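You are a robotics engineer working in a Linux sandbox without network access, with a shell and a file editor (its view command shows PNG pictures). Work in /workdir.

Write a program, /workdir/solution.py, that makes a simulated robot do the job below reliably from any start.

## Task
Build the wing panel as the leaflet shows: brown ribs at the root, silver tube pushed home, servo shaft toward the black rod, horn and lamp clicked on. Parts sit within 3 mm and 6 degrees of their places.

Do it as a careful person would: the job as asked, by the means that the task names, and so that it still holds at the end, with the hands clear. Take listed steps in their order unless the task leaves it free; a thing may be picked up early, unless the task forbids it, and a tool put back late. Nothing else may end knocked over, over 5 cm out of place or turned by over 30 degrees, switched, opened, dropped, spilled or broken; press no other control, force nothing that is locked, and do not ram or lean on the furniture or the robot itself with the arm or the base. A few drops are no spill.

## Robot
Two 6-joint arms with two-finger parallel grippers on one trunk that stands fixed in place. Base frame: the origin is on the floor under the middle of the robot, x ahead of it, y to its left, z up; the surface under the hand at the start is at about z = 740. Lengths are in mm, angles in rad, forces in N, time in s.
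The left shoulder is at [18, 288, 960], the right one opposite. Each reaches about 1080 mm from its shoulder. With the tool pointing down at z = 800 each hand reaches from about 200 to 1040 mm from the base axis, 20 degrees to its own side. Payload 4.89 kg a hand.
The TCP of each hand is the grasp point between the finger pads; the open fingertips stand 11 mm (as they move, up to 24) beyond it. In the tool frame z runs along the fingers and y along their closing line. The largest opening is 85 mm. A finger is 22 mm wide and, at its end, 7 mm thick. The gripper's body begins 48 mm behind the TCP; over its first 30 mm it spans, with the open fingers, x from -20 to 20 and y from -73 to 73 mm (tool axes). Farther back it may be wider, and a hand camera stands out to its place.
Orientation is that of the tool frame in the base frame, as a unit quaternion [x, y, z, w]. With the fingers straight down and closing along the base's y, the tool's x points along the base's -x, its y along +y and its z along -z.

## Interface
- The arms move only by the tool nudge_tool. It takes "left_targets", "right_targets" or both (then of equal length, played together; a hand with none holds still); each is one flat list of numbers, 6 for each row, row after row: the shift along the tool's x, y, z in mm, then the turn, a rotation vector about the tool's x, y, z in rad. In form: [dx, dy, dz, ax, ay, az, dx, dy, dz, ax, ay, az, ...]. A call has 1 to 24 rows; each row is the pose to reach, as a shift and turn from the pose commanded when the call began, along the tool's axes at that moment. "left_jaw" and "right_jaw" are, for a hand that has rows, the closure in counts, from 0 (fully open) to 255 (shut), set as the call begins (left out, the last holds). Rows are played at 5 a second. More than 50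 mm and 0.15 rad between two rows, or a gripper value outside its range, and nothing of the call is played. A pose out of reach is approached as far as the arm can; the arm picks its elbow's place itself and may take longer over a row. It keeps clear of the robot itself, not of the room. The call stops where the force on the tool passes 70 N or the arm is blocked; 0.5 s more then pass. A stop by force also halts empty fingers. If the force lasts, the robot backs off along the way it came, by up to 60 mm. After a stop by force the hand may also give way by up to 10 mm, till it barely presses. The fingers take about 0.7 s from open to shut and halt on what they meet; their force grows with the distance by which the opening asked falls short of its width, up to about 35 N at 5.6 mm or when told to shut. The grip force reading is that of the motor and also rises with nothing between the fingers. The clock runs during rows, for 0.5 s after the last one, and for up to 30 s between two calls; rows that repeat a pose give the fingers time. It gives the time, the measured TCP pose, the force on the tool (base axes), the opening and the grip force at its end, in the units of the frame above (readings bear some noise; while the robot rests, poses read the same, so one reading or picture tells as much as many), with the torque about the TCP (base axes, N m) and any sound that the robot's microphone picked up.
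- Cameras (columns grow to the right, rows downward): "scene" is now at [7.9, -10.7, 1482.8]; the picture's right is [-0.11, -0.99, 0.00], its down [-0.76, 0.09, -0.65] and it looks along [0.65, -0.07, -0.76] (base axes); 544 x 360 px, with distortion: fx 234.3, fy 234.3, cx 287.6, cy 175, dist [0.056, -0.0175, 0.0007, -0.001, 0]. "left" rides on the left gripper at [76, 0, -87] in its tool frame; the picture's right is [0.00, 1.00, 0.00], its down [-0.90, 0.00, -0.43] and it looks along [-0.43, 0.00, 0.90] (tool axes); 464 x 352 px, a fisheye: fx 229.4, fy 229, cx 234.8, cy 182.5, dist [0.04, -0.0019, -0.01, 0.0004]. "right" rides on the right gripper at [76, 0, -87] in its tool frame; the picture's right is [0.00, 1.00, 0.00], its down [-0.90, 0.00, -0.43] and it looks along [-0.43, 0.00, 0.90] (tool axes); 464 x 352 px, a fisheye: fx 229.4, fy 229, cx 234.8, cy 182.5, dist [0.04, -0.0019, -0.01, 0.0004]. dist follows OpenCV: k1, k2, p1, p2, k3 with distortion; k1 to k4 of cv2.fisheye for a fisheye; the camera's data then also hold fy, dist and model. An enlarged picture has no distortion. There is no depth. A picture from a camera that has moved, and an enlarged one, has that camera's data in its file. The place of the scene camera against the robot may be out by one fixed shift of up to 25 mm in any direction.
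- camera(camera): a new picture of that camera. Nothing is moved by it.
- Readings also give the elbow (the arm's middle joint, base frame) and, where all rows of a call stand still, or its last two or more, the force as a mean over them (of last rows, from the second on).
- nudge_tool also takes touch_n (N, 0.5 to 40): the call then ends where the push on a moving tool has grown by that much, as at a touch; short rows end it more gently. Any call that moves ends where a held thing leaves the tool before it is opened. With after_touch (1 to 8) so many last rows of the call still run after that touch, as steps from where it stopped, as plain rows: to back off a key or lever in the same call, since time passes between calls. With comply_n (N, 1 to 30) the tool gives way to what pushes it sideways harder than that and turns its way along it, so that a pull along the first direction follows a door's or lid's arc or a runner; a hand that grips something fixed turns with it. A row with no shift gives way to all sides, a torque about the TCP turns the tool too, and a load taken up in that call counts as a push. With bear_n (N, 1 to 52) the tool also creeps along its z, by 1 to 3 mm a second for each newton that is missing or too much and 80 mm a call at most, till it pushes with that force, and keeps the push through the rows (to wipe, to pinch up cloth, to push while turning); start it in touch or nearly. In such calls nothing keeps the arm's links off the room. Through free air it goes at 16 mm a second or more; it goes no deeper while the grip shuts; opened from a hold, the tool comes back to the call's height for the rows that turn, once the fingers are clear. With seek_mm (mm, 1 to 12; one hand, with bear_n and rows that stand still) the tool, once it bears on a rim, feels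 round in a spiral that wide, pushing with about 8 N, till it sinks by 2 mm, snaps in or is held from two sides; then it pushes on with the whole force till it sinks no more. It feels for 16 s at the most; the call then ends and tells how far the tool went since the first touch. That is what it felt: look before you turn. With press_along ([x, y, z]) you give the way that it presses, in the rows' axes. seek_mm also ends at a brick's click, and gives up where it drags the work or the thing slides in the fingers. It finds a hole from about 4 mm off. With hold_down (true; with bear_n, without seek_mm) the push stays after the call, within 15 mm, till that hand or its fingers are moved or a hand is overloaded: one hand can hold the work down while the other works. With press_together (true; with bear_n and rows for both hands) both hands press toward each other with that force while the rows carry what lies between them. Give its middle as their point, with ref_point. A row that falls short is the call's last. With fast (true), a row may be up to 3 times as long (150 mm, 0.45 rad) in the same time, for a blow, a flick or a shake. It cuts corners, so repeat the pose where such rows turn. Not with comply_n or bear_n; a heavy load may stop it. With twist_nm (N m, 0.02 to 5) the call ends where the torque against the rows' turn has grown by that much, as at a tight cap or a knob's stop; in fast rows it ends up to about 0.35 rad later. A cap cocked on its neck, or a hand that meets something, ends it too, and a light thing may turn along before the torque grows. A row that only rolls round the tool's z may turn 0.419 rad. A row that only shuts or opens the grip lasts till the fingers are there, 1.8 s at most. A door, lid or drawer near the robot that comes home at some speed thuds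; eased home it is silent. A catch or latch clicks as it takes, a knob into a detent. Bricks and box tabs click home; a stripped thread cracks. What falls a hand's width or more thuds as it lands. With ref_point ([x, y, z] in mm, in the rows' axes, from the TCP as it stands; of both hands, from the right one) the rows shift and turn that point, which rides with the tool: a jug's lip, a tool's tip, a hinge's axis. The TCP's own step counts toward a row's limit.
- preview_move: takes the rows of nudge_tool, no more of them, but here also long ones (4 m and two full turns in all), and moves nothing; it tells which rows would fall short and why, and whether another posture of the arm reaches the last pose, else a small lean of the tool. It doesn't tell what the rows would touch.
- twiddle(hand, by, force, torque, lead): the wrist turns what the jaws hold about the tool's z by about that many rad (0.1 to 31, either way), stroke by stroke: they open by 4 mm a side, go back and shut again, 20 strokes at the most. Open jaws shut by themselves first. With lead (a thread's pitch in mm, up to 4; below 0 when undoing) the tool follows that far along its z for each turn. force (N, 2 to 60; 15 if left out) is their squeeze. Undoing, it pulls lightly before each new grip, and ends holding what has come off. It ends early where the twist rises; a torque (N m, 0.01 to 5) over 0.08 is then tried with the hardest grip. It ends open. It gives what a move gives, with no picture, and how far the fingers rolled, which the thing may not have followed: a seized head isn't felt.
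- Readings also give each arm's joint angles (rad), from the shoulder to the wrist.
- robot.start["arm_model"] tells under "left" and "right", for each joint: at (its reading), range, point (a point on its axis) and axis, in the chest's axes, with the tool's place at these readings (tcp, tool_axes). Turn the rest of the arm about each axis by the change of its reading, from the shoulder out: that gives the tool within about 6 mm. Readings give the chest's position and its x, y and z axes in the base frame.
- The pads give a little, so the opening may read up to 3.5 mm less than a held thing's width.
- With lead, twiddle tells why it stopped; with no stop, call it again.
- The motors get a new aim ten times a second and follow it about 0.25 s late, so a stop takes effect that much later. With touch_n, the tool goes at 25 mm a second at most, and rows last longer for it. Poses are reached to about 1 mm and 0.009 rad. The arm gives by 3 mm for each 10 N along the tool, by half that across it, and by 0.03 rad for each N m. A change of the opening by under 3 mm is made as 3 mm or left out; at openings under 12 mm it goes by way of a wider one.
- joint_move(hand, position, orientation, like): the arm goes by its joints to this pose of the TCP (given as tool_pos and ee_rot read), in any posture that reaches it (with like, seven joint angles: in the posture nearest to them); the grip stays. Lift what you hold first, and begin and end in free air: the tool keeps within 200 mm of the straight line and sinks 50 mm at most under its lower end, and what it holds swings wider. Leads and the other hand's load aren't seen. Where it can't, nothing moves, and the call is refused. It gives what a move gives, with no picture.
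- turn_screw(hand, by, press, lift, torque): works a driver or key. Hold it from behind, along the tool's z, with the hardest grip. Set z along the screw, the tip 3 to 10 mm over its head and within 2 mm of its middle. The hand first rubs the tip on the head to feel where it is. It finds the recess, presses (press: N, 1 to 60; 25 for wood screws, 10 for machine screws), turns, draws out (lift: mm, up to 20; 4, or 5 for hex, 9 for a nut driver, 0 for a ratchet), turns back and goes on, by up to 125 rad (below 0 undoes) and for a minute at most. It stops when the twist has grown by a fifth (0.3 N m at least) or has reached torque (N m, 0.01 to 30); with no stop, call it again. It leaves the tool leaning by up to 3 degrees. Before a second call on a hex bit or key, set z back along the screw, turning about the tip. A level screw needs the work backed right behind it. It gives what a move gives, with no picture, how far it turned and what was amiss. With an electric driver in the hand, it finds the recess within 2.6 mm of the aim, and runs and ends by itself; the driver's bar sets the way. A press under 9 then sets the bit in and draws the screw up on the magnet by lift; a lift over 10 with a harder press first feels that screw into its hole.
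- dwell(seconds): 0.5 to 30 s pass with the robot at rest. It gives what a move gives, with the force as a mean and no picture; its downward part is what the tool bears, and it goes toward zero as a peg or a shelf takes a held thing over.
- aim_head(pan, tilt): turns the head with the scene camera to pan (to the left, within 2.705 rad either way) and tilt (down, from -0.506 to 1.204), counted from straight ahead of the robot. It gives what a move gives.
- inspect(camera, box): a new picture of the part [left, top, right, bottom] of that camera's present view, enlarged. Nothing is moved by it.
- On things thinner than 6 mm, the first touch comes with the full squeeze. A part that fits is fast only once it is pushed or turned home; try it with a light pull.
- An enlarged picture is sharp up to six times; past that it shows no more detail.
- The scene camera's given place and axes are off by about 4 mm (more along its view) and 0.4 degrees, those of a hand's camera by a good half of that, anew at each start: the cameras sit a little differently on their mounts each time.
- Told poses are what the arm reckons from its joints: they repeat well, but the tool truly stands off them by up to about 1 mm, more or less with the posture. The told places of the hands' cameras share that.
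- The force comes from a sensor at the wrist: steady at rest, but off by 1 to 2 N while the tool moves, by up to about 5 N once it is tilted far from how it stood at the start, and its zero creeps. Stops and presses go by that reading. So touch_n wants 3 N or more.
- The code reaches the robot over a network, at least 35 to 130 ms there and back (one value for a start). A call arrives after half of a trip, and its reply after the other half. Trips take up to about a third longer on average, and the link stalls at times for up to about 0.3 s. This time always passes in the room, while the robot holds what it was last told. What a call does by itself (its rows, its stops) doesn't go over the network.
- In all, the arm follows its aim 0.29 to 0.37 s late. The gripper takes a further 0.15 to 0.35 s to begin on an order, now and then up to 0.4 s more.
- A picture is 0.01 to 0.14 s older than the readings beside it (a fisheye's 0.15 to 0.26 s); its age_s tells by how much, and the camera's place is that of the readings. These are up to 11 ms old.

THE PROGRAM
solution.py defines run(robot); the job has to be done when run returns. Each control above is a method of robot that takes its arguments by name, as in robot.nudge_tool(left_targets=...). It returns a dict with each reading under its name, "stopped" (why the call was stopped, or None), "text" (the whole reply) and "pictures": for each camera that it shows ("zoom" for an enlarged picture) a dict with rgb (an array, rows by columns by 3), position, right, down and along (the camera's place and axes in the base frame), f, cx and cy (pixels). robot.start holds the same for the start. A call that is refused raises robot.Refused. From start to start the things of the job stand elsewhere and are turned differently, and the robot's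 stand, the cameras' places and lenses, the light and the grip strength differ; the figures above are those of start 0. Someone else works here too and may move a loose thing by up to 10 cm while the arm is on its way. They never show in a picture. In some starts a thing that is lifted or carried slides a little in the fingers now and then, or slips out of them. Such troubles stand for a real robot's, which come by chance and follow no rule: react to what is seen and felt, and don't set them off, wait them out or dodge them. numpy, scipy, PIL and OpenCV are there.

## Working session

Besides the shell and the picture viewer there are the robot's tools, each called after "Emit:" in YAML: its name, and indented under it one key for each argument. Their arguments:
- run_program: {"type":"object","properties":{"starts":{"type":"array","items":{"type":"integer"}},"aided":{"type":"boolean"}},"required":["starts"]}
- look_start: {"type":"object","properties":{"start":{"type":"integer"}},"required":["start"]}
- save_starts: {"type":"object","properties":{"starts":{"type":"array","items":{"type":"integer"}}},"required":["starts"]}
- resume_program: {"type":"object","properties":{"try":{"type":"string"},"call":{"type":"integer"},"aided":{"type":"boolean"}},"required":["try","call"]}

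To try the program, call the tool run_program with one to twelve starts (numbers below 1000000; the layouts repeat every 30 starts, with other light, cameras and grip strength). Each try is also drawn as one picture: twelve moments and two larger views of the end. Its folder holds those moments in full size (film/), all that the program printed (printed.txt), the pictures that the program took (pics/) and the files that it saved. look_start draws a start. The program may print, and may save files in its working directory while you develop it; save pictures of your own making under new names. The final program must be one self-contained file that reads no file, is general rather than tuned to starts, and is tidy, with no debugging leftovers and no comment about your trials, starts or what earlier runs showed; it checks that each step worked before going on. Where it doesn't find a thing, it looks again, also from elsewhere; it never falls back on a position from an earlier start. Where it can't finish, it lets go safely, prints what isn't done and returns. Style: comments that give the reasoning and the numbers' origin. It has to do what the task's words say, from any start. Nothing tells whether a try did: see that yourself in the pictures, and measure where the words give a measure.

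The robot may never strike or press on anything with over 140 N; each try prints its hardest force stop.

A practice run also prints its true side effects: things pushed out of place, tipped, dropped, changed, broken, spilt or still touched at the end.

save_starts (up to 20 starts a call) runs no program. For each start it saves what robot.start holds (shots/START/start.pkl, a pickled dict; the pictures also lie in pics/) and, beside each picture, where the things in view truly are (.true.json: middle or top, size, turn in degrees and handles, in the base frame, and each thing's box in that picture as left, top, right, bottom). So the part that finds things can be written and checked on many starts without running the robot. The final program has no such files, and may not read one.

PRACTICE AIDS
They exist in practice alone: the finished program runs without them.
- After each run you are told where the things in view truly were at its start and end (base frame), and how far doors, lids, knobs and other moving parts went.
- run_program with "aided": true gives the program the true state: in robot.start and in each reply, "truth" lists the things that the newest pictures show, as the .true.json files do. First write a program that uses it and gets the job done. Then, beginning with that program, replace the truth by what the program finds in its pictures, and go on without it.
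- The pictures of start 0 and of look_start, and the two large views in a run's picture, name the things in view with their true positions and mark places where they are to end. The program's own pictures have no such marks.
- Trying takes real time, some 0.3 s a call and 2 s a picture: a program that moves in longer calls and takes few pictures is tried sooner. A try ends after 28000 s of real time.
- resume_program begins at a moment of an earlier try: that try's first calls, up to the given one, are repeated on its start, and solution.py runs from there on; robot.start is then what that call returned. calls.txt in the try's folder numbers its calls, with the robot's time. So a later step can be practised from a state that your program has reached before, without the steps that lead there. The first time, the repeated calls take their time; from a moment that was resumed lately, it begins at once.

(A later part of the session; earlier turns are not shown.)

```bash
cd /workdir; cat dev/src/55_plan.py
```

```text
# ---------------------------------------------------------------------------------------------- planning

STEEPEST = 0.97     # the greatest lean of the tool; beyond it the gripper's body comes down to the table
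PLAYS = (10, 6)     # mm by which the fingers open wider than a part: as a rule, and where it is cramped


@dataclass
class Hold:
    """An arm with its grip on a part."""
    arm: Arm
    grip: Grip
    pose: np.ndarray    # the part's, turned to the likeness that the grip refers to
    cost: float = 0.0
    play: float = PLAYS[0]

    @property
    def tool(self):
        return self.pose @ self.grip.tool

    @property
    def opening(self):
        """Never under 12 mm, which the fingers reach only by way of a wider one."""
        return max(self.grip.width + self.play, 12.5)

    def backed(self, distance):
        return self.tool @ frame(z=-distance)


class Planner(Bench):
    """Works out how a part gets from where it lies to its target: at once, by way of the other hand, or by way of
    a better rest on the table."""

    def holds(self, part, pose, choices, arms, margin=0.4):
        """The ways in which one of the arms can come in, with that margin, and hold the part at that pose; the best
        first."""
        queue = []
        for likeness, grip in product(part.kind.likenesses, choices):
            tool = pose @ likeness @ grip.tool
            lean = slant(tool @ DOWN)
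            if lean < STEEPEST and gripper(round(grip.width)).bottom(tool) > margin:
                for rank, arm in enumerate(arms):
                    if arm.reaches(tool) and arm.reaches(raised(tool, 45)):
                        cost = grip.cost + 4 * lean + arm.strain(tool) + 0.5 * rank + 2 * self.failures(tool[:3, 3], 4)
                        queue.append((cost, len(queue), False, Hold(arm, grip, pose @ likeness, cost)))
        # The room round the fingers is slow to work out, so it is done only as a hold comes to the top.
        heapq.heapify(queue)
        while queue:
            cost, number, checked, hold = heapq.heappop(queue)
            if checked:
                yield hold
                continue
            for rank, hold.play in enumerate(PLAYS):
                room = self.finger_room(part, hold)
                if room > margin:
                    hold.cost = cost + 3 - room + 1.5 * rank
                    heapq.heappush(queue, (hold.cost, number, True, hold))
                    break

    def finger_room(self, part, hold):
        """The least room, up to 3 mm, round the gripper as it comes in and closes."""
        fingers = gripper(round(hold.opening))
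        room = min(gripper(round(hold.grip.width)).bottom(hold.tool),
                   self.room(FOREARM_END, frame(*hold.arm.posture(hold.tool).forearm), enough=3))
        for tool in map(hold.backed, (0, 12, 30, 55)):
            if room > -1:
                room = part.shape.gap(fingers, inv(hold.pose) @ tool, room)
            if room > -1:
                room = self.room(fingers, tool, part, enough=room)
        return room

    def standoff(self, hold, least):
        """The tool's pose on its way in, at that distance or as much more as keeps it clear of all."""
        fingers = gripper(round(hold.opening))
        return next((tool for tool in map(hold.backed, range(least, 90, 5)) if self.room(fingers, tool) > 8),
                    hold.backed(max(least, 60)))

    def seating(self, part, take, target):
        """The hold with which the part, so taken, goes onto the target; or None.

        Once the part is held, it will do if the fingertips graze the jig, since a touch ends the way down."""
        margin = -0.9 if take.arm.held is part else 0.4
        return next(self.holds(part, target, [take.grip] * take.grip.fitting, [take.arm], margin), None)

    def handover(self, part, take, seatings):
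        """The hold in mid-air with which the other hand takes the part over, for one of its seatings; or None."""
        giver, taker = take.arm, self.partner(take.arm)
        for seating, likeness in product(seatings[taker], part.kind.likenesses):
            grip = replace(seating.grip, tool=likeness @ seating.grip.tool)
            tools = take.grip.tool, grip.tool
            # The wrists, 242 mm behind the TCPs, are bulky and need to be well apart.
            apart = carry(tools[0], (0, 0, -242)) - carry(tools[1], (0, 0, -242))
            hands = gripper(round(take.opening)), gripper(round(grip.width + PLAYS[0]))
            if norm(apart) < 280 or any(
                    hands[0].gap(hands[1], frame(z=first) @ inv(tools[0]) @ tools[1] @ frame(z=-second), 5) < 5
                    for first, second in ((0, 0), (0, 20), (0, 45), (20, 0), (45, 0))):
                continue
            # The tools meet in a V in front of the robot, each leaning to its own side.
            up = -unit(tools[0][:3, 2] + tools[1][:3, 2])
            leftward = unit(apart - up * (apart @ up)) * giver.side
            meeting = np.eye(4)
            meeting[:3, :3] = np.cross(leftward, up), leftward, up
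            meeting = meeting @ frame(*-np.mean([carry(tool, (0, 0, 20)) for tool in tools], axis=0))
            for height, yaw in product((90, 130, 190), (0, -0.3, 0.3, -0.6, 0.6)):
                pose = inv(taker.jig) @ frame(470, 0, TABLE + height, yaw) @ meeting
                if (all(arm.reaches(pose @ tool) and slant(pose @ tool @ DOWN) < 1.7
                        and self.room(hand, pose @ tool, part, enough=25) >= 25
                        and self.room(FOREARM_END, frame(*arm.posture(pose @ tool).forearm)) >= 12
                        for arm, tool, hand in zip((giver, taker), tools, hands))
                        and self.room(part.shape, pose, part, enough=30) >= 30):
                    return Hold(taker, grip, pose, seating.cost + abs(yaw))
        return None

    def seatings(self, part, target):
        return {arm: list(islice(self.holds(part, target, part.kind.fitting_grips, [arm]), 40)) for arm in self.arms}

    @staticmethod
    def releases(part, take, target=None):
        """The ways to let go of the part, so taken, the best first. With a target, it must end more upright."""
        found, grip = [], take.grip
        steepest = math.inf if target is None else max(slant(take.pose) - 0.5, 0)
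        for release in part.kind.releases:
            if release.rest <= steepest and -release.pose[2, :3] @ grip.tool[:3, 2] > math.cos(STEEPEST):
                # Where the gripper reaches below the part, that is let fall the last few mm.
                tool = release.pose @ grip.tool
                fall = max(0.0, 1.5 - gripper(round(grip.width)).bottom(tool))
                if fall < 11:
                    found.append(replace(release, pose=raised(release.pose, fall),
                                         cost=release.cost + grip.cost + 4 * slant(tool @ DOWN) + fall / 3))
        return sorted(found, key=lambda release: release.cost)

    def free_places(self, part, release, near):
        """Poses of the part, let go so, with bare mat round it; those near the point first."""
        corners, margin = carry(release.pose, part.shape.corners), 20 + release.topple * part.shape.radius
        footprint = box(*np.linspace(corners.min(0) - margin, corners.max(0) + margin, 7).T[:2], (0,))
        spots = box(*(range(low, high, 30) for low, high in WORK_AREA), (0,))
        spots = spots[np.argsort(norm(spots - near, axis=1))]
        places = twist([(*spot, 0, 0, yaw) for spot in spots for yaw in ALL_ROUND[::3]])
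        bare = sample(self.overview.layers('mat'), self.overview.pixels(footprint, places))[..., 3].min(1) > 0.3
        return places[bare] @ release.pose

    def stopover(self, part, take, target=None):
        """The hold with which the part, so taken, is let go on a free place; or None.

        If it stands upright there, it must be fit to go straight to the target."""
        here = carry(take.pose, part.shape.middle)
        near = (here if target is None else (here + target[:3, 3]) / 2) * (1, 1, 0)
        for release in self.releases(part, take, target)[:4]:
            holds = (hold for pose in self.free_places(part, release, near)
                     for hold in islice(self.holds(part, pose, [take.grip], [take.arm]), 1)
                     if self.room(part.shape, raised(pose, 15), part) >= 12)
            for hold in islice(holds, 40):
                rest = part.shape.settle(hold.pose)
                if target is None or release.rest or self.direct(part, rest, target, self.arms):
                    return hold
        return None

    @staticmethod
    def best_take(takes, onward):
        """The take for which the worse of it and of the step that follows is best; or None."""
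        best, least = None, FREE
        for take in takes:
            if take.cost >= least:
                break
            step = onward(take)
            if step and max(take.cost, step.cost) < least:
                best, least = take, max(take.cost, step.cost)
        return best

    def direct(self, part, pose, target, arms):
        return self.best_take(self.holds(part, pose, part.kind.fitting_grips, arms),
                              lambda take: self.seating(part, take, target))

    def choose_take(self, part, target, arms):
        """The best way for one of the arms to take the part on its way to the target, or aside if there is none;
        or None."""
        self.centre_tray(part)

        def best(onward):
            return self.best_take(self.holds(part, part.pose, part.kind.grips, arms), onward)

        take = None
        if target is not None:
            take = self.direct(part, part.pose, target, arms)
            if take is None and part.shape.radius > 50:
                seatings = self.seatings(part, target)
                take = best(lambda take: self.handover(part, take, seatings))
            take = take or best(lambda take: next(iter(self.releases(part, take, target)), None))
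        # Failing all else, any grip will do that gets the part out to a free place.
        return take or best(lambda take: next(iter(self.releases(part, take)), None))

    def obstacle(self, part, target):
        """A loose neighbour that is all that keeps the fingers from the part, and can be set aside; or None."""
        for other in self.others(part):
            if other.kind and not other.placed and part.shape.gap(other.shape, inv(part.pose) @ other.pose, 25) < 25:
                pose, other.pose = other.pose, None
                take = self.choose_take(part, target, self.arms)
                other.pose = pose
                if take and self.choose_take(other, None, self.arms):
                    return other
        return None

    def drag_way(self, part):
        """For a part that the fingers can't get round: the arm, the pose of its shut fingers on top of the part,
        and the shortest way along the table to where they can; or None."""
        shape, start, fingers = part.shape, part.pose, gripper(0)
        heading = math.atan2(start[1, 0], start[0, 0])
        squeeze = min(0.0, self.room(shape, raised(start, 1), part)) - 0.7
        points = carry(start, np.vstack([shape.skin[0], shape.points]))
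        tools = []
        for share, yaw in product((0, -0.25, 0.25, -0.5, 0.5), ALL_ROUND[::6]):
            middle = carry(start, shape.balance[0] + (share * shape.high[0], 0, 0))
            top = points[norm((points - middle)[:, :2], axis=1) < 10, 2].max()
            tools.append(frame(*middle[:2], top + fingertip(0), heading + yaw) @ DOWN)
        for distance, angle in product((15, 30, 50, 80, 120), heading + ALL_ROUND[::2]):
            steps = np.outer(np.linspace(0, distance, 2 + distance // 8)[1:], (math.cos(angle), math.sin(angle), 0))
            if any(self.room(shape, shifted(start, step + UP), part) < squeeze for step in steps):
                continue
            goal = shape.settle(shifted(start, steps[-1]))
            goal = goal if self.room(shape, raised(goal, 1), part) > 0 else shifted(start, steps[-1])
            pushes = ((arm, tool, steps[-1]) for tool, arm in product(tools, self.arms)
                      if all(arm.reaches(shifted(tool, step)) and self.room(fingers, shifted(tool, step), part) > 1.5
                             for step in (0 * UP, 30 * UP, *steps)))
            push = next(pushes, None)
            if push and any(take.cost < 7 for take in islice(self.holds(part, goal, part.kind.grips, self.arms), 1)):
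                return push
        return None
```

```bash
cd /workdir; sed -n 1,250p dev/src/60_build.py
```

```text
# ---------------------------------------------------------------------------------------------- building

@dataclass
class Seat:
    """A place of the wing and the kind of part that belongs there."""
    name: str
    kind: Kind
    pose: np.ndarray        # in the frame of the base
    entry: float            # mm from where the part may first touch to home
    base: 'Seat' = None     # the seat of the part that it goes on; None for the jig
    clicks: bool = False
    slack: float = 1.8      # mm from home within which a touch is taken for the seat's end
    beyond: float = 3.5     # mm past home that the hand aims at, to be sure of that touch
    way: tuple = (0, 0, 1)  # out of the seat
    butts: bool = False     # whether the part is then slid against the stop at the root
    part: Thing = None

    @property
    def target(self):
        return (self.base.part.pose if self.base else np.eye(4)) @ self.pose


def leaflet_steps():
    """The seats in the leaflet's order."""
    spanwise = math.pi / 2
    tip = Seat('wing tip', WING_TIP, frame(25, TIP_SLOT, BED), 9.4)
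    mount = Seat('servo mount', SERVO_MOUNT, frame(30, -215, 45.6), 12.4)
    servo = Seat('servo', AILERON_SERVO, frame(z=-6.2), 18.6, mount)
    # If the lower spar stood out by 1 mm, the wing tip would come down on its end and lever the ribs out.
    return [Seat('lower spar', SPRUCE_SPAR, frame(0, -163.6, BED, spanwise), 7.3, butts=True),
            *(Seat(f'rib {number}', BROWN_RIB if number <= 3 else BALSA_RIB, frame(25, y, BED), 9.4)
              for number, y in enumerate(SLOTS, 1)),
            tip,
            Seat('front top spar', SPRUCE_SPAR, frame(0, -163.6, 52, spanwise), 6),
            Seat('rear top spar', SPRUCE_SPAR, frame(60, -163.6, 44.3, spanwise), 7),
            Seat('trailing edge', EDGE_STRIP, frame(122.6, -157, BED, -spanwise), 7),
            Seat('black rod', CARBON_ROD, frame(-46, -163.6, 45.2, spanwise), 7.5),
            # The tube passes the three brown ribs and ends at the fourth rib. It is aimed half a mm short of that,
            # since a push would tilt the rib and work the top spars along. It is lined up with its tip over the mat.
            Seat('silver tube', SILVER_TUBE, frame(22, -40, 40, spanwise), 160, way=(0, 1, 0), slack=5, beyond=0),
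            mount, servo,
            Seat('lamp', RED_LAMP, frame(-0.8, 2, 28.1), 6.1, tip, True, 3.2),
            Seat('horn', SERVO_HORN, frame(SHAFT, 0, 29.6), 4.8, servo, True, 3.2)]


TOP_SPARS = Shape([box((-5, 5), (-339, 11), (52, 58)), box((55, 65), (-339, 11), (44.3, 50.3))])
RUBS = ((0, 0), (1, 0), (-1, 0), (0, 1), (0, -1), (2, 0), (-2, 0))     # mm; the seats are tightest along x


class Builder(Planner):
    def __init__(self, robot):
        super().__init__(robot)
        self.seats = leaflet_steps()

    def arms_for(self, part):
        """The left arm reaches the whole jig with ease, so it comes first unless the part lies to the right of it."""
        return self.arms if part.pose[1, 3] > -330 else self.arms[::-1]

    def sight(self, part, target, arms, loyalty):
        """Looks at the part from where a hand will take it; gives that hand, or None if the part isn't there."""
        shape, pictures = part.shape, []
        take = self.choose_take(part, target, arms)
        if take:
            arm, opening, views = take.arm, take.opening, [self.standoff(take, 60)]
        else:
            arm, opening = arms[0], 40
            views = [frame(*carry(part.pose, shape.middle)[:2], shape.top(part.pose) + 70) @ DOWN]
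        if shape.radius > 100:
            # Only an end shows how a long part lies lengthwise.
            along = (inv(part.pose) @ views[0])[0, 3]
            views.insert(0, shifted(views[0], part.pose[:3, 0] * (math.copysign(shape.high[0] - 35, along) - along)))
        for view in views:
            self.travel(arm, arm.pulled_in(view), opening)
            pictures.append(arm.look(around(shape, part.pose, 20)))
        _, pose = self.matcher(part, pictures).recognise(part.pose, loyalty)
        seen = min(self.matcher(part, [picture]).support(pose) for picture in pictures)
        log('   sight', untwist(inv(part.pose) @ pose) * DEG, round(seen, 2))  #DEV
        show('sight', pictures, [(shape, pose, self.blockers(part))], part.kind.colour, part.pose, loyalty)  #DEV
        if seen < SEEN:
            part.lose(part.pose)
            return None
        part.pose = pose
        return arm

    def find(self, part, target):
        """Goes from guess to guess until a hand sees the part; gives that hand."""
        if part.unsure:
            part.lose(part.pose)
        if part.pose is not None:
            # From above, a rib or the trailing edge hardly shows which way round it is; the head saw that.
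            loyalty = 0.3 if part.shape in (RIB, STRIP) or slant(part.pose) > 0.1 else 0.04
            if arm := self.sight(part, target, self.arms_for(part), loyalty):
                return arm
        for part.pose in self.guesses(part):
            if arm := self.sight(part, target, self.arms_for(part), 0.3):
                return arm
        raise Trouble(f'the {part.kind.name} was not found')

    def grasp(self, part, hold):
        """Goes in from the standoff and closes the fingers on the part."""
        arm, tool = hold.arm, hold.tool
        log('   grasp', arm.name, carry(hold.grip.tool, hold.grip.contact[:3, 3]), 'dir', hold.grip.tool[:3, 2], 'w', round(hold.grip.width, 1), 'lean', round(slant(tool @ DOWN), 2), 'roll', round(arm.posture(tool).roll, 2), 'cost', round(hold.cost, 1), 'call', self.link.robot.n)  #DEV
        arm.feel(tool, 5, 4)
        miss = untwist(inv(tool) @ arm.tool)
        if norm(miss[:3]) > 2.4:
            self.failed_grips.append(tool[:3, 3])
            raise Trouble(f'the fingers met something on their way to the {part.kind.name}')
        arm.set_fingers(0)
        log('   closed', arm.width, 'miss', miss * DEG, 'force', arm.reading('wrist_force'))  #DEV
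        if not max(1.5, hold.grip.width - 4.5) < arm.width < hold.grip.width + 2:
            arm.set_fingers(hold.opening)
            self.failed_grips.append(tool[:3, 3])
            part.lose(part.pose)
            raise Trouble(f'the fingers did not close on the {part.kind.name}')
        # The fingers centre and align the part; only along their faces does it keep the offset that it had.
        part.berth, part.snags = part.pose, 0
        arm.held, arm.grip = part, replace(hold.grip, tool=hold.grip.tool @ twist(miss * (1, 0, 1, 0, 1, 0)))
        part.pose = arm.load

    def release(self, hold):
        """Opens the fingers and backs them away."""
        arm = hold.arm
        arm.held.pose, arm.held = arm.load, None
        arm.set_fingers(hold.opening)
        arm.back_off(50)

    def clear_out(self, arm):
        """Lifts the hand off the work; a tube that is part way in the wing is first drawn out along itself."""
        if arm.held and arm.held.kind is SILVER_TUBE and any(
                TUBE.gap(rib.shape, inv(arm.load) @ rib.pose, 1) < 0 or rib.shape.hides(
                    carry(inv(rib.pose) @ arm.load, [(-92, 0, 4)]), carry(inv(rib.pose) @ arm.load, (92, 0, 4)), -1)[0]
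                for rib in self.others(arm.held) if rib.placed and rib.kind is BROWN_RIB):
            depth = SLOTS[0] + 20 - carry(arm.load, TUBE.corners)[:, 1].min()
            outward = arm.load[:3, 0] * np.sign(arm.load[1, 0])
            arm.feel(shifted(arm.tool, outward * depth), 8, 4)
        if arm.tool[2, 3] < 100:
            arm.move(arm.pulled_in(raised(arm.tool, 25)))

    def drag(self, part):
        """Draws the part to a freer place under a light push of the shut fingers."""
        push = self.drag_way(part)
        if push is None:
            self.failed_grips.append(carry(part.pose, part.shape.middle))
            raise Trouble(f'the fingers cannot get at the {part.kind.name}')
        arm, tool, way = push
        log('   drag', arm.name, tool[:3, 3], way, 'call', self.link.robot.n)  #DEV
        self.travel(arm, raised(tool, max(12, part.shape.top(part.pose) + 30 - tool[2, 3])), 0)
        arm.feel(raised(tool, -4), 3, 2)
        part.lose(shifted(part.pose, way))
        poses = arm.path(arm.tool, shifted(arm.tool, way), 6)
        arm.follow(poses[:1] + poses, bear_n=5)
        log('   dragged', (arm.tool - tool)[:3, 3], arm.reading('wrist_force'), self.link.reply['stopped'])  #DEV

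    def hand_over(self, giver, hold):
        """Takes the part to the meeting place, where the other hand looks at it and takes it over."""
        part, taker = giver.held, hold.arm
        self.travel(giver, hold.pose @ giver.grip.tool, room=15)
        part.pose = hold.pose
        try:
            self.travel(taker, hold.backed(130), hold.opening)
            taker.move(hold.backed(60))
            giver.move(hold.pose @ giver.grip.tool)
            pictures = [camera.look(around(part.shape, part.pose, 15)) for camera in (taker, giver, self.head)]
            for picture in pictures:
                picture.blockers = [giver.body, taker.body]
            matcher = self.matcher(part, pictures).about(giver.grip.tool @ giver.grip.contact)
            seen, hold.pose = matcher.confirm(part.pose, (2, 2, 2, 0.03, 0.03, 0.02), (7, 4, 5, 0.1, 0.2, 0.05))
            log('   meeting', untwist(inv(part.pose) @ hold.pose) * DEG, round(seen, 2))  #DEV
            if seen < 0.2:
                raise Trouble(f'the {part.kind.name} is not seen in the fingers')
            taker.move(hold.backed(45))
            self.grasp(part, hold)
            self.release(Hold(giver, giver.grip, hold.pose))
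        finally:
            idle = giver if taker.held else taker
            idle.back_off(90)
            self.park(idle)

    def lay_down(self, arm, target=None):
        """Lays the held part on a free place, if it can be in a way that helps toward the target."""
        part = arm.held
        take = Hold(arm, arm.grip, arm.load)
        hold = self.stopover(part, take, target) or self.stopover(part, take)
        if hold:
            log('   lay down', untwist(hold.pose) * DEG, 'call', self.link.robot.n)  #DEV
            self.travel(arm, raised(hold.tool, 25))
        # With no such place, it is set down where it is.
        arm.feel(hold.tool if hold else raised(arm.tool, -part.shape.bottom(arm.load)), 4, 2.5)
        self.release(hold or take)
        part.unsure = True

    def pictures_of(self, arm, part, target, near):
        """Pictures of a part at its seat, anchored to the jig by a wide one that takes in the near points."""
        pictures = [arm.look(near)]
        if part.shape.radius < 50:
            pictures.append(arm.look(np.vstack([around(part.shape, pose, 10) for pose in (part.pose, target)])))
        elif part.kind is SILVER_TUBE:
            pictures.append(arm.look(around(TUBE, part.pose, 5)))
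        self.anchor(arm, pictures)
        if part.shape.radius > 50:
            pictures.append(self.head.look(around(part.shape, part.pose, 20)))
            pictures[-1].blockers.append(arm.body)
            self.anchor(self.head, pictures[-1:])
        return pictures

    def measure(self, arm, seat):
        """Sees how the held part sits in the fingers and where its seat is, both in the same pictures."""
        part, shape, colour = arm.held, arm.held.shape, arm.held.kind.colour
        part.pose = arm.load
        near = carry(arm.tool, box((-15, 110), (-60, 60), (20, 50)))
        if part.kind is SILVER_TUBE:
            near = box((-30, 80), (-10, 60), (BED, 55))
        pictures = self.pictures_of(arm, part, seat.target, near)
        if shape.radius < 50:
            pictures = pictures[1:]
        # A part can slide along the fingers' faces and pivot between them; the thin trailing edge can also roll.
        matcher = Matcher(pictures, shape, 'pale' if colour == 'white' else colour, self.blockers(part),
                          arm.grip.tool @ arm.grip.contact)
        spread = (6 * (not shape.slender), 0, 5, 0.12 * (part.kind is EDGE_STRIP), 0.12, 0)
        seen, pose = matcher.confirm(part.pose, (0.7, 0.4, 0.3, 0.005, 0.005, 0.01), spread)
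        if shape.slender:
            pose = self.matcher(part, pictures[-1:]).lengthwise(pose)
        log('   held', untwist(inv(part.pose) @ pose) * DEG, round(seen, 2), 'jig', untwist(arm.jig)[:3], 'call', self.link.robot.n)  #DEV
        if seen < 0.2:
            raise Trouble(f'the {part.kind.name} is not seen in the fingers')
        part.pose, arm.grip = pose, replace(arm.grip, tool=inv(pose) @ arm.tool)
        if seat.base:
            base = seat.base.part
            before = base.pose  #DEV
            base.pose = self.matcher(base, pictures).refine(base.pose, (1, 1, 0.2, 0.01, 0.01, 0.03))
            log('   base', untwist(inv(before) @ base.pose) * DEG)  #DEV
            show('base', pictures, [(base.shape, base.pose, self.blockers(base))])  #DEV
        elif seat.kind is SERVO_MOUNT:
            spars = [thing for thing in self.things if thing.kind is SPRUCE_SPAR]
            shift = Matcher(pictures, TOP_SPARS, 'spruce', self.blockers(*spars)).refine(
                np.eye(4), (1, 1e-3, 1e-3, 1e-5, 1e-5, 1e-5))
            log('   spars', untwist(shift))  #DEV
            seat.pose = frame(30 + shift[0, 3] - seat.pose[0, 3]) @ seat.pose

    def put(self, seat, hold):
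        """Lowers the held part into its seat, or slides the tube in, and lets go."""
        arm, part, way = hold.arm, hold.arm.held, np.array(seat.way, float)
        likeness, is_tube = inv(seat.target) @ hold.pose, seat.kind is SILVER_TUBE
        sideways = np.array([[1.0, 0, 0], np.cross(way, (1, 0, 0))])

        def tool_at(distance, shift=(0, 0)):
            return shifted(seat.target @ likeness @ arm.grip.tool, way * distance + shift @ sideways)
```

```bash
cd /workdir; sed -n 251,470p dev/src/60_build.py; cat dev/hooks.py
```

```text
        def short():
            return (arm.tool - tool_at(0))[:3, 3] @ way

        def line_up(hover):
            """Measures and corrects until that changes little; gives the shift that is still called for."""
            for gap in (hover, 7, 7, 7):
                before = tool_at(seat.entry + gap)
                arm.move(before)
                self.measure(arm, seat)
                change = untwist(inv(before) @ tool_at(seat.entry + gap))
                if gap == 7 and norm(change[:3]) + part.shape.radius * norm(change[3:]) < 2.5:
                    break
            arm.move(tool_at(seat.entry + 3))
            # The arm shifts by whole mm, and turns by steps of 0.01 rad, which tells at the far end of the tube.
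            lead = (-TUBE.high[0], 0, 4) if is_tube else part.shape.middle
            return np.round(sideways @ (carry(seat.target @ likeness, lead) - carry(arm.load, lead)))

        def goes_home(aim, rubs):
            """Where it jams, the part is rubbed sideways under a light push.

            A rib is easily pushed over, so the tube creeps, and is drawn back before each new aim."""
            for rub in rubs:
                if any(rub):
                    arm.move(tool_at(short() + (3 if is_tube else -1), aim + rub))
                arm.feel(tool_at(-seat.beyond, aim + rub), *((4, 0.7) if is_tube else (5, 1.5)))
                log('   feel', aim + rub, untwist(inv(seat.target @ likeness) @ arm.load) * DEG, arm.reading('wrist_force'), self.link.reply['stopped'])  #DEV
                if short() < seat.slack:
                    return not seat.clicks or self.click(arm, tool_at(-16, rub))
            # That near home the part is in its guides; whether it sits right shows once the fingers are off it.
            return len(rubs) > 1 and short() < 4 and not seat.clicks

        # A long part that has pivoted in the fingers hangs much lower at one end.
        hover = 22 if part.shape.slender else 7
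        self.travel(arm, tool_at(seat.entry + hover + 6), room=hover + 1)
        for rubs in (RUBS[:1], RUBS, RUBS):
            if goes_home(line_up(hover), rubs):
                if seat.butts:
                    arm.feel(frame(y=5) @ arm.tool, 4, 0.5)
                    log('   butt', untwist(inv(seat.target @ likeness) @ arm.load) * DEG, arm.reading('wrist_force'), self.link.reply['stopped'])  #DEV
                self.release(hold)
                part.pose = seat.target
                return
            arm.move(shifted(arm.tool, way * (seat.entry + hover - short())))
            if not self.seating(part, Hold(arm, arm.grip, arm.load), seat.target):
                raise Trouble('as it sits in the fingers, they would be in the way')
        raise Trouble(f'the {seat.name} does not go home')

    def click(self, arm, beyond):
        """Presses toward a pose beyond the seat, harder each time, until the part is heard to snap on."""
        self.link.heard = ''
        for force in (12, 18, 24, 30):
            arm.feel(beyond, force, 1.5)
            log('   press', force, arm.tool[:3, 3] - beyond[:3, 3] - 16 * UP, arm.reading('wrist_force'), self.link.heard)  #DEV
            if 'snap' in self.link.heard or 'click' in self.link.heard:
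                return True
        return False

    def inspect(self, arm, part):
        """Sees how a part sits that has just been put in its seat."""
        tilt, target = min(0.15, 6 / part.shape.radius), part.pose
        pictures = self.pictures_of(arm, part, target, carry(arm.tool, box((-30, 110), (-60, 60), (70, 100))))
        seen, pose = self.matcher(part, pictures).confirm(target, (1, 1, 0.2, 0.005, 0.005, tilt / 8),
                                                          (6 * (not part.shape.slender), 4, 6, 0.03, tilt, tilt))
        if part.shape.slender:
            self.park(arm)
            pictures = [self.head.look(around(part.shape, target, 40))]
            self.anchor(self.head, pictures)
            pose = self.matcher(part, pictures).lengthwise(pose, 70)
        log('   placed', untwist(inv(target) @ pose) * DEG, round(seen, 2))  #DEV
        part.pose = pose
        if seen < SEEN:
            part.lose(target)

    @staticmethod
    def at_home(part, seat):
        """Whether no corner of the part is more than the task's 3 mm from its place."""
        return part.pose is not None and any(
            norm(carry(part.pose @ likeness, part.shape.corners) - carry(seat.target, part.shape.corners), axis=1).max() < 3
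            for likeness in part.kind.likenesses)

    def pick_up(self, part, target, arm):
        """Takes the part that the arm has sighted; gives the arm that then holds it, or None if neither gets at it."""
        take = self.choose_take(part, target, [arm])
        if take is None and self.choose_take(part, target, [self.partner(arm)]):
            arm = self.sight(part, target, [self.partner(arm)], 0.3)
            if arm is None:
                raise Trouble(f'the {part.kind.name} is not where it was seen')
            take = self.choose_take(part, target, [arm])
        if take is None:
            return None
        self.travel(arm, self.standoff(take, 15), take.opening, 5)
        self.grasp(part, take)
        self.clear_out(arm)
        return arm

    def make_room(self, part, target):
        """Frees a part that the fingers can't get at, by setting a neighbour aside or else by dragging it."""
        other = self.obstacle(part, target)
        log('   make room', other and (other.kind.name, other.pose[:3, 3]))  #DEV
        arm = other and self.pick_up(other, None, self.find(other, None))
        if arm:
            self.lay_down(arm)
        else:
            self.drag(part)

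    def deliver(self, arm, seat):
        """Takes the held part to its seat, or else one step nearer to that."""
        part = arm.held
        take = Hold(arm, arm.grip, arm.load)
        hold = self.seating(part, take, seat.target)
        if hold is None and part.shape.radius > 50:
            if meeting := self.handover(part, take, self.seatings(part, seat.target)):
                self.hand_over(arm, meeting)
                arm = meeting.arm
                hold = self.seating(part, replace(meeting, grip=arm.grip), seat.target)
        if hold is None:
            self.lay_down(arm, seat.target)
            return
        self.put(seat, hold)
        if not seat.clicks:
            self.inspect(arm, part)
        if self.at_home(part, seat):
            seat.part = part

    def free_hands(self):
        for arm in self.arms:
            self.clear_out(arm)
            if arm.held:
                self.lay_down(arm)

    def fit(self, seat):
        """Gets a part into the seat, with as many new beginnings as slips and moved parts call for."""
        loose = [thing for thing in self.things if thing.kind is seat.kind and not thing.placed]
        loose.sort(key=lambda thing: FREE if thing.pose is None else norm((thing.pose - seat.target)[:3, 3]))
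        for attempt in range(12):
            try:
                if attempt:
                    self.free_hands()
                part = min(loose, key=lambda thing: thing.snags)
                arm = self.find(part, seat.target)
                if self.at_home(part, seat) and not seat.clicks:
                    seat.part = part
                elif arm := self.pick_up(part, seat.target, arm):
                    self.deliver(arm, seat)
                else:
                    # A part that is hemmed in may come free as the others of its kind are used.
                    part.snags, part.unsure = part.snags + 1, True
                    if all(thing.snags for thing in loose):
                        self.make_room(part, seat.target)
            except Trouble as trouble:
                print(f'{seat.name}: {trouble}')
            if seat.part:
                seat.part.placed = True
                return
        raise Trouble(f'the {seat.name} could not be fitted')

    def true_up(self, seat):
        """Looks at the servo mount again and slides it back where pressing on the horn has shifted it."""
        part = seat.part
        for _ in range(4):
            try:
                self.free_hands()
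                hold = next(self.holds(part, seat.target, part.kind.fitting_grips, self.arms))
                self.travel(hold.arm, hold.backed(50), hold.opening)
                part.pose = seat.target
                self.inspect(hold.arm, part)
                if part.pose is None:
                    raise Trouble('it is not seen in its place')
                if norm((part.pose - seat.target)[:3, 3]) < 1.6:
                    return
                hold.pose = part.pose
                self.grasp(part, hold)
                hold.arm.feel(seat.target @ hold.arm.grip.tool, 8, 1)
                self.release(hold)
            except Trouble as trouble:
                print(f'{seat.name}: {trouble}')
        seat.part = None

    def prepare(self):
        self.find_jig()
        self.survey()
        for thing in self.things:  #DEV
            log(thing.kind.name if thing.kind else '-', None if thing.pose is None else (untwist(thing.pose) * DEG)[[0, 1, 5]].round(), end='; ')  #DEV
        for arm in self.arms:
            self.calibrate(arm)

    def build(self):
        for seat in self.seats:
            if seat.part is None:
                log('==', seat.name, 'call', self.link.robot.n, 't', self.link.reply['clock']); snapshot(self)  #DEV
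                self.fit(seat)
        self.true_up(next(seat for seat in self.seats if seat.kind is SERVO_MOUNT))

    def finish(self):
        """Leaves the hands empty and clear of the work, and tells what is not done."""
        try:
            self.free_hands()
            for arm in self.arms:
                self.park(arm)
        except Trouble as trouble:
            print(trouble)
        missing = [seat.name for seat in self.seats if seat.part is None]
        print(f'Not done: {", ".join(missing)}.' if missing else 'The wing panel is built.')


def run(robot):
    builder = Builder(robot)
    try:
        builder.prepare()
        builder.build()
    except Trouble as trouble:
        print(trouble)
    finally:
        builder.finish()


# ---- development only
import pickle as _pk, io as _io, base64 as _b64, zlib as _zl
np.set_printoptions(precision=2,suppress=True,linewidth=170,legacy='1.25')
def _pack(r):
    r=dict(r); r['pictures']={k:{**v,'rgb':None} for k,v in r.get('pictures',{}).items()}
    r.pop('arm_model',None); r['text']=r.get('text','')[:2500]; return r
class _Enough(Exception): pass
_LIMIT=[10**9]
class _Rec:
    def __init__(s,robot):
        s._r=robot; s.start=robot.start; s.Refused=robot.Refused; s._f=open('rec.pkl','wb'); s.n=0
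        _pk.dump(('start',{},_pack(robot.start)),s._f)
    def __getattr__(s,name):
        def f(**k):
            s.n+=1
            if s.n>_LIMIT[0]:
                _LIMIT[0]=10**9; raise _Enough()
            r=getattr(s._r,name)(**k)
            _pk.dump((name,k,_pack(r)),s._f); s._f.flush(); return r
        return f
def _names():
    return {k:v for k,v in globals().items() if isinstance(v,(Shape,Kind)) or (isinstance(v,type) and v.__module__==Shape.__module__)}
def snapshot(builder):
    robot=builder.link.robot
    if getattr(robot,'replay',False) is True: return
    builder.link.reply=_pack(builder.link.reply)
    for c in (builder.head,*builder.arms): c.data={**c.data,'rgb':None}
    o=builder.overview; builder.overview=(cv2.imencode('.jpg',cv2.resize(o.rgb,None,fx=.25,fy=.25,interpolation=cv2.INTER_AREA))[1],o.focal/4,o.centre/4,o.pose,o.mat)
    with open(f'state_{robot.n+_OFFSET[0]}.pkl','wb') as f: _pickler(f,robot).dump(builder)
    builder.overview=o
def restore(data,robot):
    names={**_names(),'robot':robot}
    class U(_pk.Unpickler):
        def persistent_load(s,k): return gripper(*k) if isinstance(k,tuple) else names[k]
    b=U(_io.BytesIO(data)).load()
    if isinstance(getattr(b,'overview',None),tuple): b.overview=Picture(cv2.imdecode(b.overview[0],1),*b.overview[1:4],b.overview[4]); b.overview.mat=MAT
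    return b
_run=run; _OFFSET=[0]; _STATE=None
def run(robot):
    robot=robot if getattr(robot,'replay',False) is True else _Rec(robot)
    if _STATE:
        builder=restore(_zl.decompress(_b64.b64decode(_STATE)),robot)
        builder.link.reply={**builder.link.reply,**robot.start}
        fresh=leaflet_steps()
        for old,new in zip(builder.seats,fresh): new.part=old.part
        builder.seats=fresh
        Builder.prepare=lambda self:None
        Builder.__new__=lambda cls,*a:builder
        Builder.__init__=lambda self,*a:None
    _run(robot)
DEG=np.array([1,1,1,57.3,57.3,57.3]); _shown=[0]; SHOW=[None]
_cases=[]
def _pickler(f,robot=None):
    ids={id(v):k for k,v in _names().items()}; ids[id(robot)]='robot'
    class P(_pk.Pickler):
        def persistent_id(s,o): return ids.get(id(o)) or getattr(o,'_key',None) if isinstance(o,Shape) else ids.get(id(o)) if o is not None else None
    return P(f)
_gripper=gripper
def gripper(*a):
    g=_gripper(*a); g._key=a; return g
_picture=Camera.picture
def _numbered(self,*a):
    p=_picture(self,*a); p.call=self.link.robot.n; p.mat=self.mat
    if max(p.rgb.shape)>700 and not SHOW[0] and getattr(self.link.robot,'replay',False) is not True: cv2.imwrite(f'pano_{p.call}.jpg',p.rgb[:,:,::-1],[1,97,cv2.IMWRITE_JPEG_SAMPLING_FACTOR,0x111111])
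    return p
Camera.picture=_numbered
def show(tag,pictures,items,*extra):
    _shown[0]+=1
    if SHOW[0]: return SHOW[0](_shown[0],tag,pictures,items)
    if not _cases: _cases.append(open('cases.pkl','wb'))
    f=_io.BytesIO(); _pickler(f).dump((tag,[(p.call,p.focal,p.centre,p.pose,p.mat,p.blockers) for p in pictures],items,extra))
    _pk.dump(f.getvalue(),_cases[0]); _cases[0].flush()
_print=print; _log=[]
def log(*a,**k):
    # the long log goes to a file, so that the reply of a run stays short
    if _log==[]: _log.append(open('log.txt','w'))
    _print(*a,**k,file=_log[0],flush=True)
def print(*a,**k):
    log(*a,**k); _print(*a,**k)
# fault injection: the fingers are opened for a moment somewhere along a carry
_FAULTS={}; _fault={'rng':None,'due':{}}
_grasp=Builder.grasp
def _faulty_grasp(self,part,hold):
    _grasp(self,part,hold)
    if _fault['rng'] is None: _fault['rng']=np.random.default_rng([_FAULTS.get('seed',0),int(abs(self.left.jig[1,3])*7)])
    rng=_fault['rng']; p=_FAULTS.get(part.kind.name,_FAULTS.get('all',0)); first=not hasattr(part,'_tried'); part._tried=True
    rows=_FAULTS.get('early',7) if rng.random()<_FAULTS.get('share',0.7) else _FAULTS.get('rows',22)
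    _fault['due'][hold.arm.name]=int(rng.integers(2,rows)) if first and rng.random()<p else None
Builder.grasp=_faulty_grasp
_play=Arm.play
def _faulty_play(self,poses,opening=None,**o):
    due=_fault['due'].get(self.name)
    if due is None or not self.held or o: return _play(self,poses,opening,**o)
    if due>=len(poses):
        _fault['due'][self.name]-=len(poses); return _play(self,poses,opening,**o)
    _fault['due'][self.name]=None; log('   INJECT')
    if due>1: _play(self,poses[:due-1])
    _play(self,poses[max(due-1,0):due+2],self.width+12)
    _play(self,[self.tool],0); return _play(self,[self.tool])
Arm.play=_faulty_play

# aided runs: how far each part truly ends from its place
_finish=Builder.finish
def _judged(self):
    _finish(self)
    if 'truth' not in self.link.reply: return
    self.head.aim((20,-160,0)); truth=self.link.reply['truth']; out=[]
    names={'spar':'spruce spar','brown rib':'plywood rib','balsa rib':'balsa rib','wing tip':'white wing tip','trailing edge':'trailing edge strip','black rod':'carbon rod','silver tube':'aluminium joiner tube','servo mount':'servo mount','servo':'aileron servo'}
    jig=self.left.jig
    for seat in self.seats:
        if seat.kind.name not in names: continue
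        target=seat.target if not seat.base else seat.base.pose@seat.pose
        want=carry(jig@target,seat.kind.shape.middle)+(0,0,0.7)
        errs=[np.array(t['centre'])-want for t in truth if t['name']==names[seat.kind.name]]
        e=min(errs,key=norm) if errs else np.full(3,999)
        if norm(e)>2.0: out.append(f'{seat.name} {e.round(1).tolist()}')
    print('OFF:',out)
Builder.finish=_judged

# a seat gets so many calls; the run ends at the first seat that fails before the small parts
_fit=Builder.fit
def _bounded(self,seat):
    if seat.base and not seat.base.part: return
    _LIMIT[0]=self.link.robot.n+_FAULTS.get('limit',330)
    try: _fit(self,seat)
    except (Trouble,_Enough) as t:
        print('FAILED',seat.name,t or 'out of calls')
        if seat.kind.shape.radius>50 and seat.kind is not SILVER_TUBE: raise Trouble('given up')
        _LIMIT[0]=10**9; self.free_hands()
    finally: _LIMIT[0]=10**9
Builder.fit=_bounded
```

```bash
cd /workdir; ls runs | tail -8; cat dev/lg.sh; dev/lg.sh 026_start16 "trailing edge" "black rod" | cut -c1-190 | head -90
```

```text
024_start6
025_start11
025_start2
025_start7
026_start13
026_start16
026_start19
026_start7
#!/bin/bash
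# lg.sh folder from-seat [to-seat] : the short log of a part of a run
awk -v a="== $2" -v b="== $3" 'index($0,a)==1{p=1} p&&b!="== "&&index($0,b)==1{exit} p' runs/$1/log.txt | grep -v "^     near\|^     fits\|ways\|lengthwise\|spots" | sed 's/array//g; s/  */ /g; s/stopped in row \([0-9]*\).*/stop/; s/ jig \[.*\] call/ call/; s/\[ /[/g; s/ \]/]/g' | cut -c1-135
== trailing edge call 600 t 759.3
 sight [-2.01 -0.32 0.11 0.02 0.05 -0.04] 0.58
 grasp left [-44.5 0. 2.] dir [0. 0. -1.] w 25.3 lean 0.0 roll -0.07 cost 0.0 call 611
 closed 25.2 miss [-0.27 -0.19 -0.61 -0.2 -0.15 0.2] force [0.7, 0.0, 0.7]
 INJECT
 DROP at [24.97 253.18 87.47 0.27 0.05 13.84] width 0.0 call 620
trailing edge: the trailing edge slipped out of the fingers
 discover [43. 248. 15.] 0.74 (([61.41, 251.46, 19.37]), ([-0.97, -0.25, 0.]), ([-0.05, 0.2 , 0.98])) call 642
 sight [-0.49 -0.75 0.21 0.02 -0.06 -0.01] 0.6
 grasp left [-44.5 0. 2.] dir [0. 0. -1.] w 25.3 lean 0.2 roll -0.15 cost 0.8 call 653
 closed 25.2 miss [0.39 -0.32 0.19 -0.18 -0.1 0.04] force [0.4, 0.0, 1.2]
 held [1.7 -0.27 1.65 -6.78 -0.04 -0.23] 0.71 call 664
 held [-0.25 -0.18 -0.06 -0.05 0.01 -0.12] 0.7 call 667
 feel [0. 0.] [0.23 0.2 5.3 -0.16 0.07 -0.02] [1.1, 0.8, 1.5] stop
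 held [0.02 0.2 -0.17 -0.02 0.03 0.17] 0.73 call 673
 held [-0.11 0.12 -0.24 -0.03 0.08 0.07] 0.69 call 676
 feel [1. 0.] [-0.36 0.02 4.99 -0.04 0.2 -0.03] [0.6, -0.1, 1.3] stop
 feel [2. 0.] [-0.19 0.95 5.03 0.04 0.28 -0.02] [0.5, -0.1, 1.6] stop
 feel [0. 0.] [0.04 -0.3 5.11 0.12 0.19 0.13] [1.5, 0.2, 1.4] stop
 feel [1. 1.] [-1.26 0.21 4.99 0.12 0.21 -0.11] [0.0, -0.4, 1.6] stop
 feel [1. -1.] [0.84 0.41 5.09 0.12 0.21 -0.11] [1.1, 0.6, 1.2] stop
 feel [3. 0.] [0.51 1.56 5.12 -0.13 0.28 0.06] [-2.7, -0.4, 1.9] stop
 feel [-1. 0.] [-0.41 -0.5 4.78 0.44 0.36 -0.02] [1.5, 0.1, 0.7] stop
 held [-0.12 -0.05 0.26 -0.04 -0.18 -0.02] 0.73 call 694
 held [-0.03 0.05 -0.01 -0.04 -0.02 0.03] 0.69 call 697
 feel [0. 0.] [-0.41 0.07 5.24 -0.29 0.16 0.07] [0.5, 0.1, 1.3] stop
 feel [1. 0.] [-0.58 0.69 5.21 -0.21 0.08 0.07] [0.3, 0.2, 1.5] stop
 feel [-1. 0.] [-0.18 -0.31 5.11 -0.21 0.08 0.07] [1.2, 0.0, 1.6] stop
 feel [0. 1.] [-1.18 -0.31 5.11 -0.21 0.08 0.07] [0.9, -0.4, 1.7] stop
 feel [0. -1.] [0.72 -0.1 5.11 -0.21 0.08 0.07] [0.9, 0.5, 1.0] stop
 feel [2. 0.] [-0.39 1.59 5.11 -0.21 0.08 0.07] [0.8, -0.1, 1.3] stop
 feel [-2. 0.] [0.02 -0.47 4.94 0.29 0.07 0.15] [3.9, 0.1, 0.7] stop
trailing edge: the trailing edge does not go home
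 lay down [189.91 -170. 7.47 0. 0. 90.01] call 713
 holder moved [-2.8 -2.33 0.02 -0.04 -0.32 -0.11] 0.32
 discover [177. -174. 15.] 0.79 (([190.37, -172.15, 3.58]), ([-0., -1., -0.]), ([-0., -0., 1.])) call 746
 sight [-0.76 -1.03 0.06 0. -0. 0.06] 0.59
 grasp left [-44.5 0. 2.] dir [0. 0. -1.] w 25.2 lean 0.0 roll -1.3 cost 3.5 call 757
 closed 0.0 miss [-0.08 -0.11 0.05 0. -0.06 -0.14] force [0.2, 0.2, 0.4]
trailing edge: the fingers did not close on the trailing edge
 discover [207. -161. 15.] 0.77 (([199.04, -171.54, 3.76]), ([-0., -1., -0.]), ([-0., -0., 1.])) call 785
 sight [0.52 -0.67 0.09 0.01 0.09 0.08] 0.58
 grasp left [-44.5 0. 2.] dir [0. 0. -1.] w 25.2 lean 0.0 roll -1.3 cost 3.2 call 796
 closed 0.0 miss [0.18 -0.44 -0.09 0.06 -0.07 -0.16] force [0.6, 0.3, 0.6]
trailing edge: the fingers did not close on the trailing edge
 discover [211. -160. 15.] 0.78 (([206.18, -171.76, 3.66]), ([-0., -1., -0.]), ([-0., -0., 1.])) call 824
 sight [0.52 -0.36 0.18 0.01 -0.2 0.03] 0.63
 grasp left [46. 0. 2.] dir [0. 0. -1.] w 25.1 lean 0.0 roll -1.2 cost 3.5 call 835
 closed 0.0 miss [-0.12 -0.19 -0.03 0.08 0.07 0.] force [0.5, -0.3, 0.6]
trailing edge: the fingers did not close on the trailing edge
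 discover [216. -160. 15.] 0.78 (([213.06, -172.06, 3.67]), ([0.01, -1. , 0.]), ([-0., 0., 1.])) call 863
 sight [0.53 -0.21 0.17 0.01 -0.21 0.08] 0.59
 grasp left [46. 0. 2.] dir [0. 0. -1.] w 25.1 lean 0.0 roll -1.19 cost 5.3 call 874
trailing edge: the fingers met something on their way to the trailing edge
 sight [-0.27 0.1 -0.01 0.02 0.12 -0.03] 0.59
 grasp left [46. 0. 2.] dir [0. 0. -1.] w 25.1 lean 0.0 roll -1.19 cost 7.5 call 888
trailing edge: the fingers met something on their way to the trailing edge
 sight [0.51 -0.07 0.1 0.03 -0.05 -0.03] 0.63
FAILED trailing edge 
given up
Not done: trailing edge, black rod, silver tube, servo mount, servo, lamp, horn.
OFF: ['rib 1 [-2.2, -0.3, -0.0]', 'rib 2 [-2.1, -0.3, -0.1]', 'trailing edge [89.7, -15.1, -31.5]', 'black rod [147.2, 374.1, -31.2]', 
```

```bash
cd /workdir; grep -n "^==" runs/026_start13/log.txt | tail -3; dev/lg.sh 026_start13 "rib 4" "zzz" | cut -c1-150 | head -70; echo; grep -n "^==" runs/026_start7/log.txt | tail -2
```

```text
122:== rib 3 call 207 t 283.9
173:== rib 4 call 369 t 519.4
192:== rib 5 call 415 t 593.9
== rib 4 call 369 t 519.4
 discover [204. -408. 15.] 0.68 (([219.56, -408.96, 14.64]), ([1., 0., -0.]), ([0., 0., 1.])) call 391
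 sight [0.25 -0.2 0.11 -0. -0.05 0.01] 0.84
 grasp right [0. 0. 19.] dir [0. 0. -1.] w 4.0 lean 0.0 roll -0.18 cost 0.0 call 398
 closed 4.0 miss [0.17 -0.14 -0.38 -0.17 -0.05 0.03] force [-0.3, -0.8, -0.2]
 held [-0.26 0.37 0.18 -0.02 0.13 0.07] 0.65 call 408
 feel [0. 0.] [-0.1 0.32 -0.47 0.14 0.16 0.1] [0.0, -0.8, 0.5] stop
 placed [-0.11 0.1 0.11 0.01 0.11 0.15] 0.71
== rib 5 call 415 t 593.9
 sight [2.21 0.18 -0.01 0.01 -0. 0.03] 0.41
 grasp right [0. 0. 19.] dir [0. 0. -1.] w 4.0 lean 0.0 roll -0.43 cost 0.1 call 422
rib 5: the fingers met something on their way to the balsa rib
 sight [-1.31 0.14 0.01 0.01 -0.01 -0.04] 0.42
 grasp right [0. 0. 19.] dir [0. 0. -1.] w 4.0 lean 0.01 roll -0.44 cost 0.3 call 431
rib 5: the fingers met something on their way to the balsa rib
 sight [-0.37 0.03 0. 0.01 -0. 0.02] 0.42
 grasp right [-10. 0. 19.] dir [0. 0. -1.] w 4.0 lean 0.01 roll -0.44 cost 0.4 call 440
rib 5: the fingers met something on their way to the balsa rib
 sight [5.35 -0.14 -0.02 -0.01 -0.01 -0.08] 0.42
 grasp right [0. 0. 19.] dir [0. 0. -1.] w 4.0 lean 0.01 roll -0.43 cost 0.3 call 449
rib 5: the fingers met something on their way to the balsa rib
 sight [-7.44 -0.19 0.01 -0. 0.01 0.07] 0.42
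 grasp right [-10. 0. 19.] dir [0. 0. -1.] w 4.0 lean 0.01 roll -0.44 cost 0.6 call 458
rib 5: the fingers met something on their way to the balsa rib
 sight [0.07 0.28 -0.01 -0. -0.01 0.07] 0.41
 grasp right [10. 0. 19.] dir [0. 0. -1.] w 4.0 lean 0.01 roll -0.43 cost 0.7 call 467
rib 5: the fingers met something on their way to the balsa rib
 sight [4.15 0.23 -0.03 0.01 -0.01 -0.18] 0.44
 grasp right [-10. 0. 19.] dir [0. 0. -1.] w 4.0 lean 0.01 roll -0.44 cost 0.6 call 476
rib 5: the fingers met something on their way to the balsa rib
 sight [1.22 0.22 0. -0. -0. 0.13] 0.42
 grasp right [10. 0. 19.] dir [0. 0. -1.] w 4.0 lean 0.01 roll -0.43 cost 0.7 call 485
rib 5: the fingers met something on their way to the balsa rib
 sight [5.89 -0.16 -0.06 -0.01 0. -0.12] 0.43
 grasp right [10. 0. 19.] dir [0. 0. -1.] w 4.0 lean 0.01 roll -0.43 cost 0.7 call 494
rib 5: the fingers met something on their way to the balsa rib
 sight [-1.87 0.44 0. -0.01 0. 0.05] 0.42
 grasp right [-10. 0. 19.] dir [0. 0. -1.] w 4.0 lean 0.01 roll -0.44 cost 0.4 call 504
rib 5: the fingers met something on their way to the balsa rib
 sight [-2.68 0.16 0. -0.01 -0.01 -0.06] 0.42
 grasp right [10. 0. 19.] dir [0. 0. -1.] w 4.0 lean 0.01 roll -0.43 cost 0.9 call 513
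rib 5: the fingers met something on their way to the balsa rib
 sight [5.08 -0.12 -0.06 -0. -0.01 -0.02] 0.41
 grasp right [0. 0. 19.] dir [0. 0. -1.] w 4.0 lean 0.01 roll -0.43 cost 0.3 call 522
rib 5: the fingers met something on their way to the balsa rib
FAILED rib 5 the rib 5 could not be fitted
given up
Not done: rib 5, rib 6, rib 7, wing tip, front top spar, rear top spar, trailing edge, black rod, silver tube, servo mount, servo, lamp
OFF: ['rib 5 [0.8, 45.7, 0.5]', 'rib 6 [0.8, 115.7, 0.5]', 'rib 7 [0.8, 155.7, 0.5]', 'wing tip [-126.2, -119.3, -29.5]', 'front top sp

264:== front top spar call 519 t 761.9
314:== rear top spar call 605 t 877.6
```

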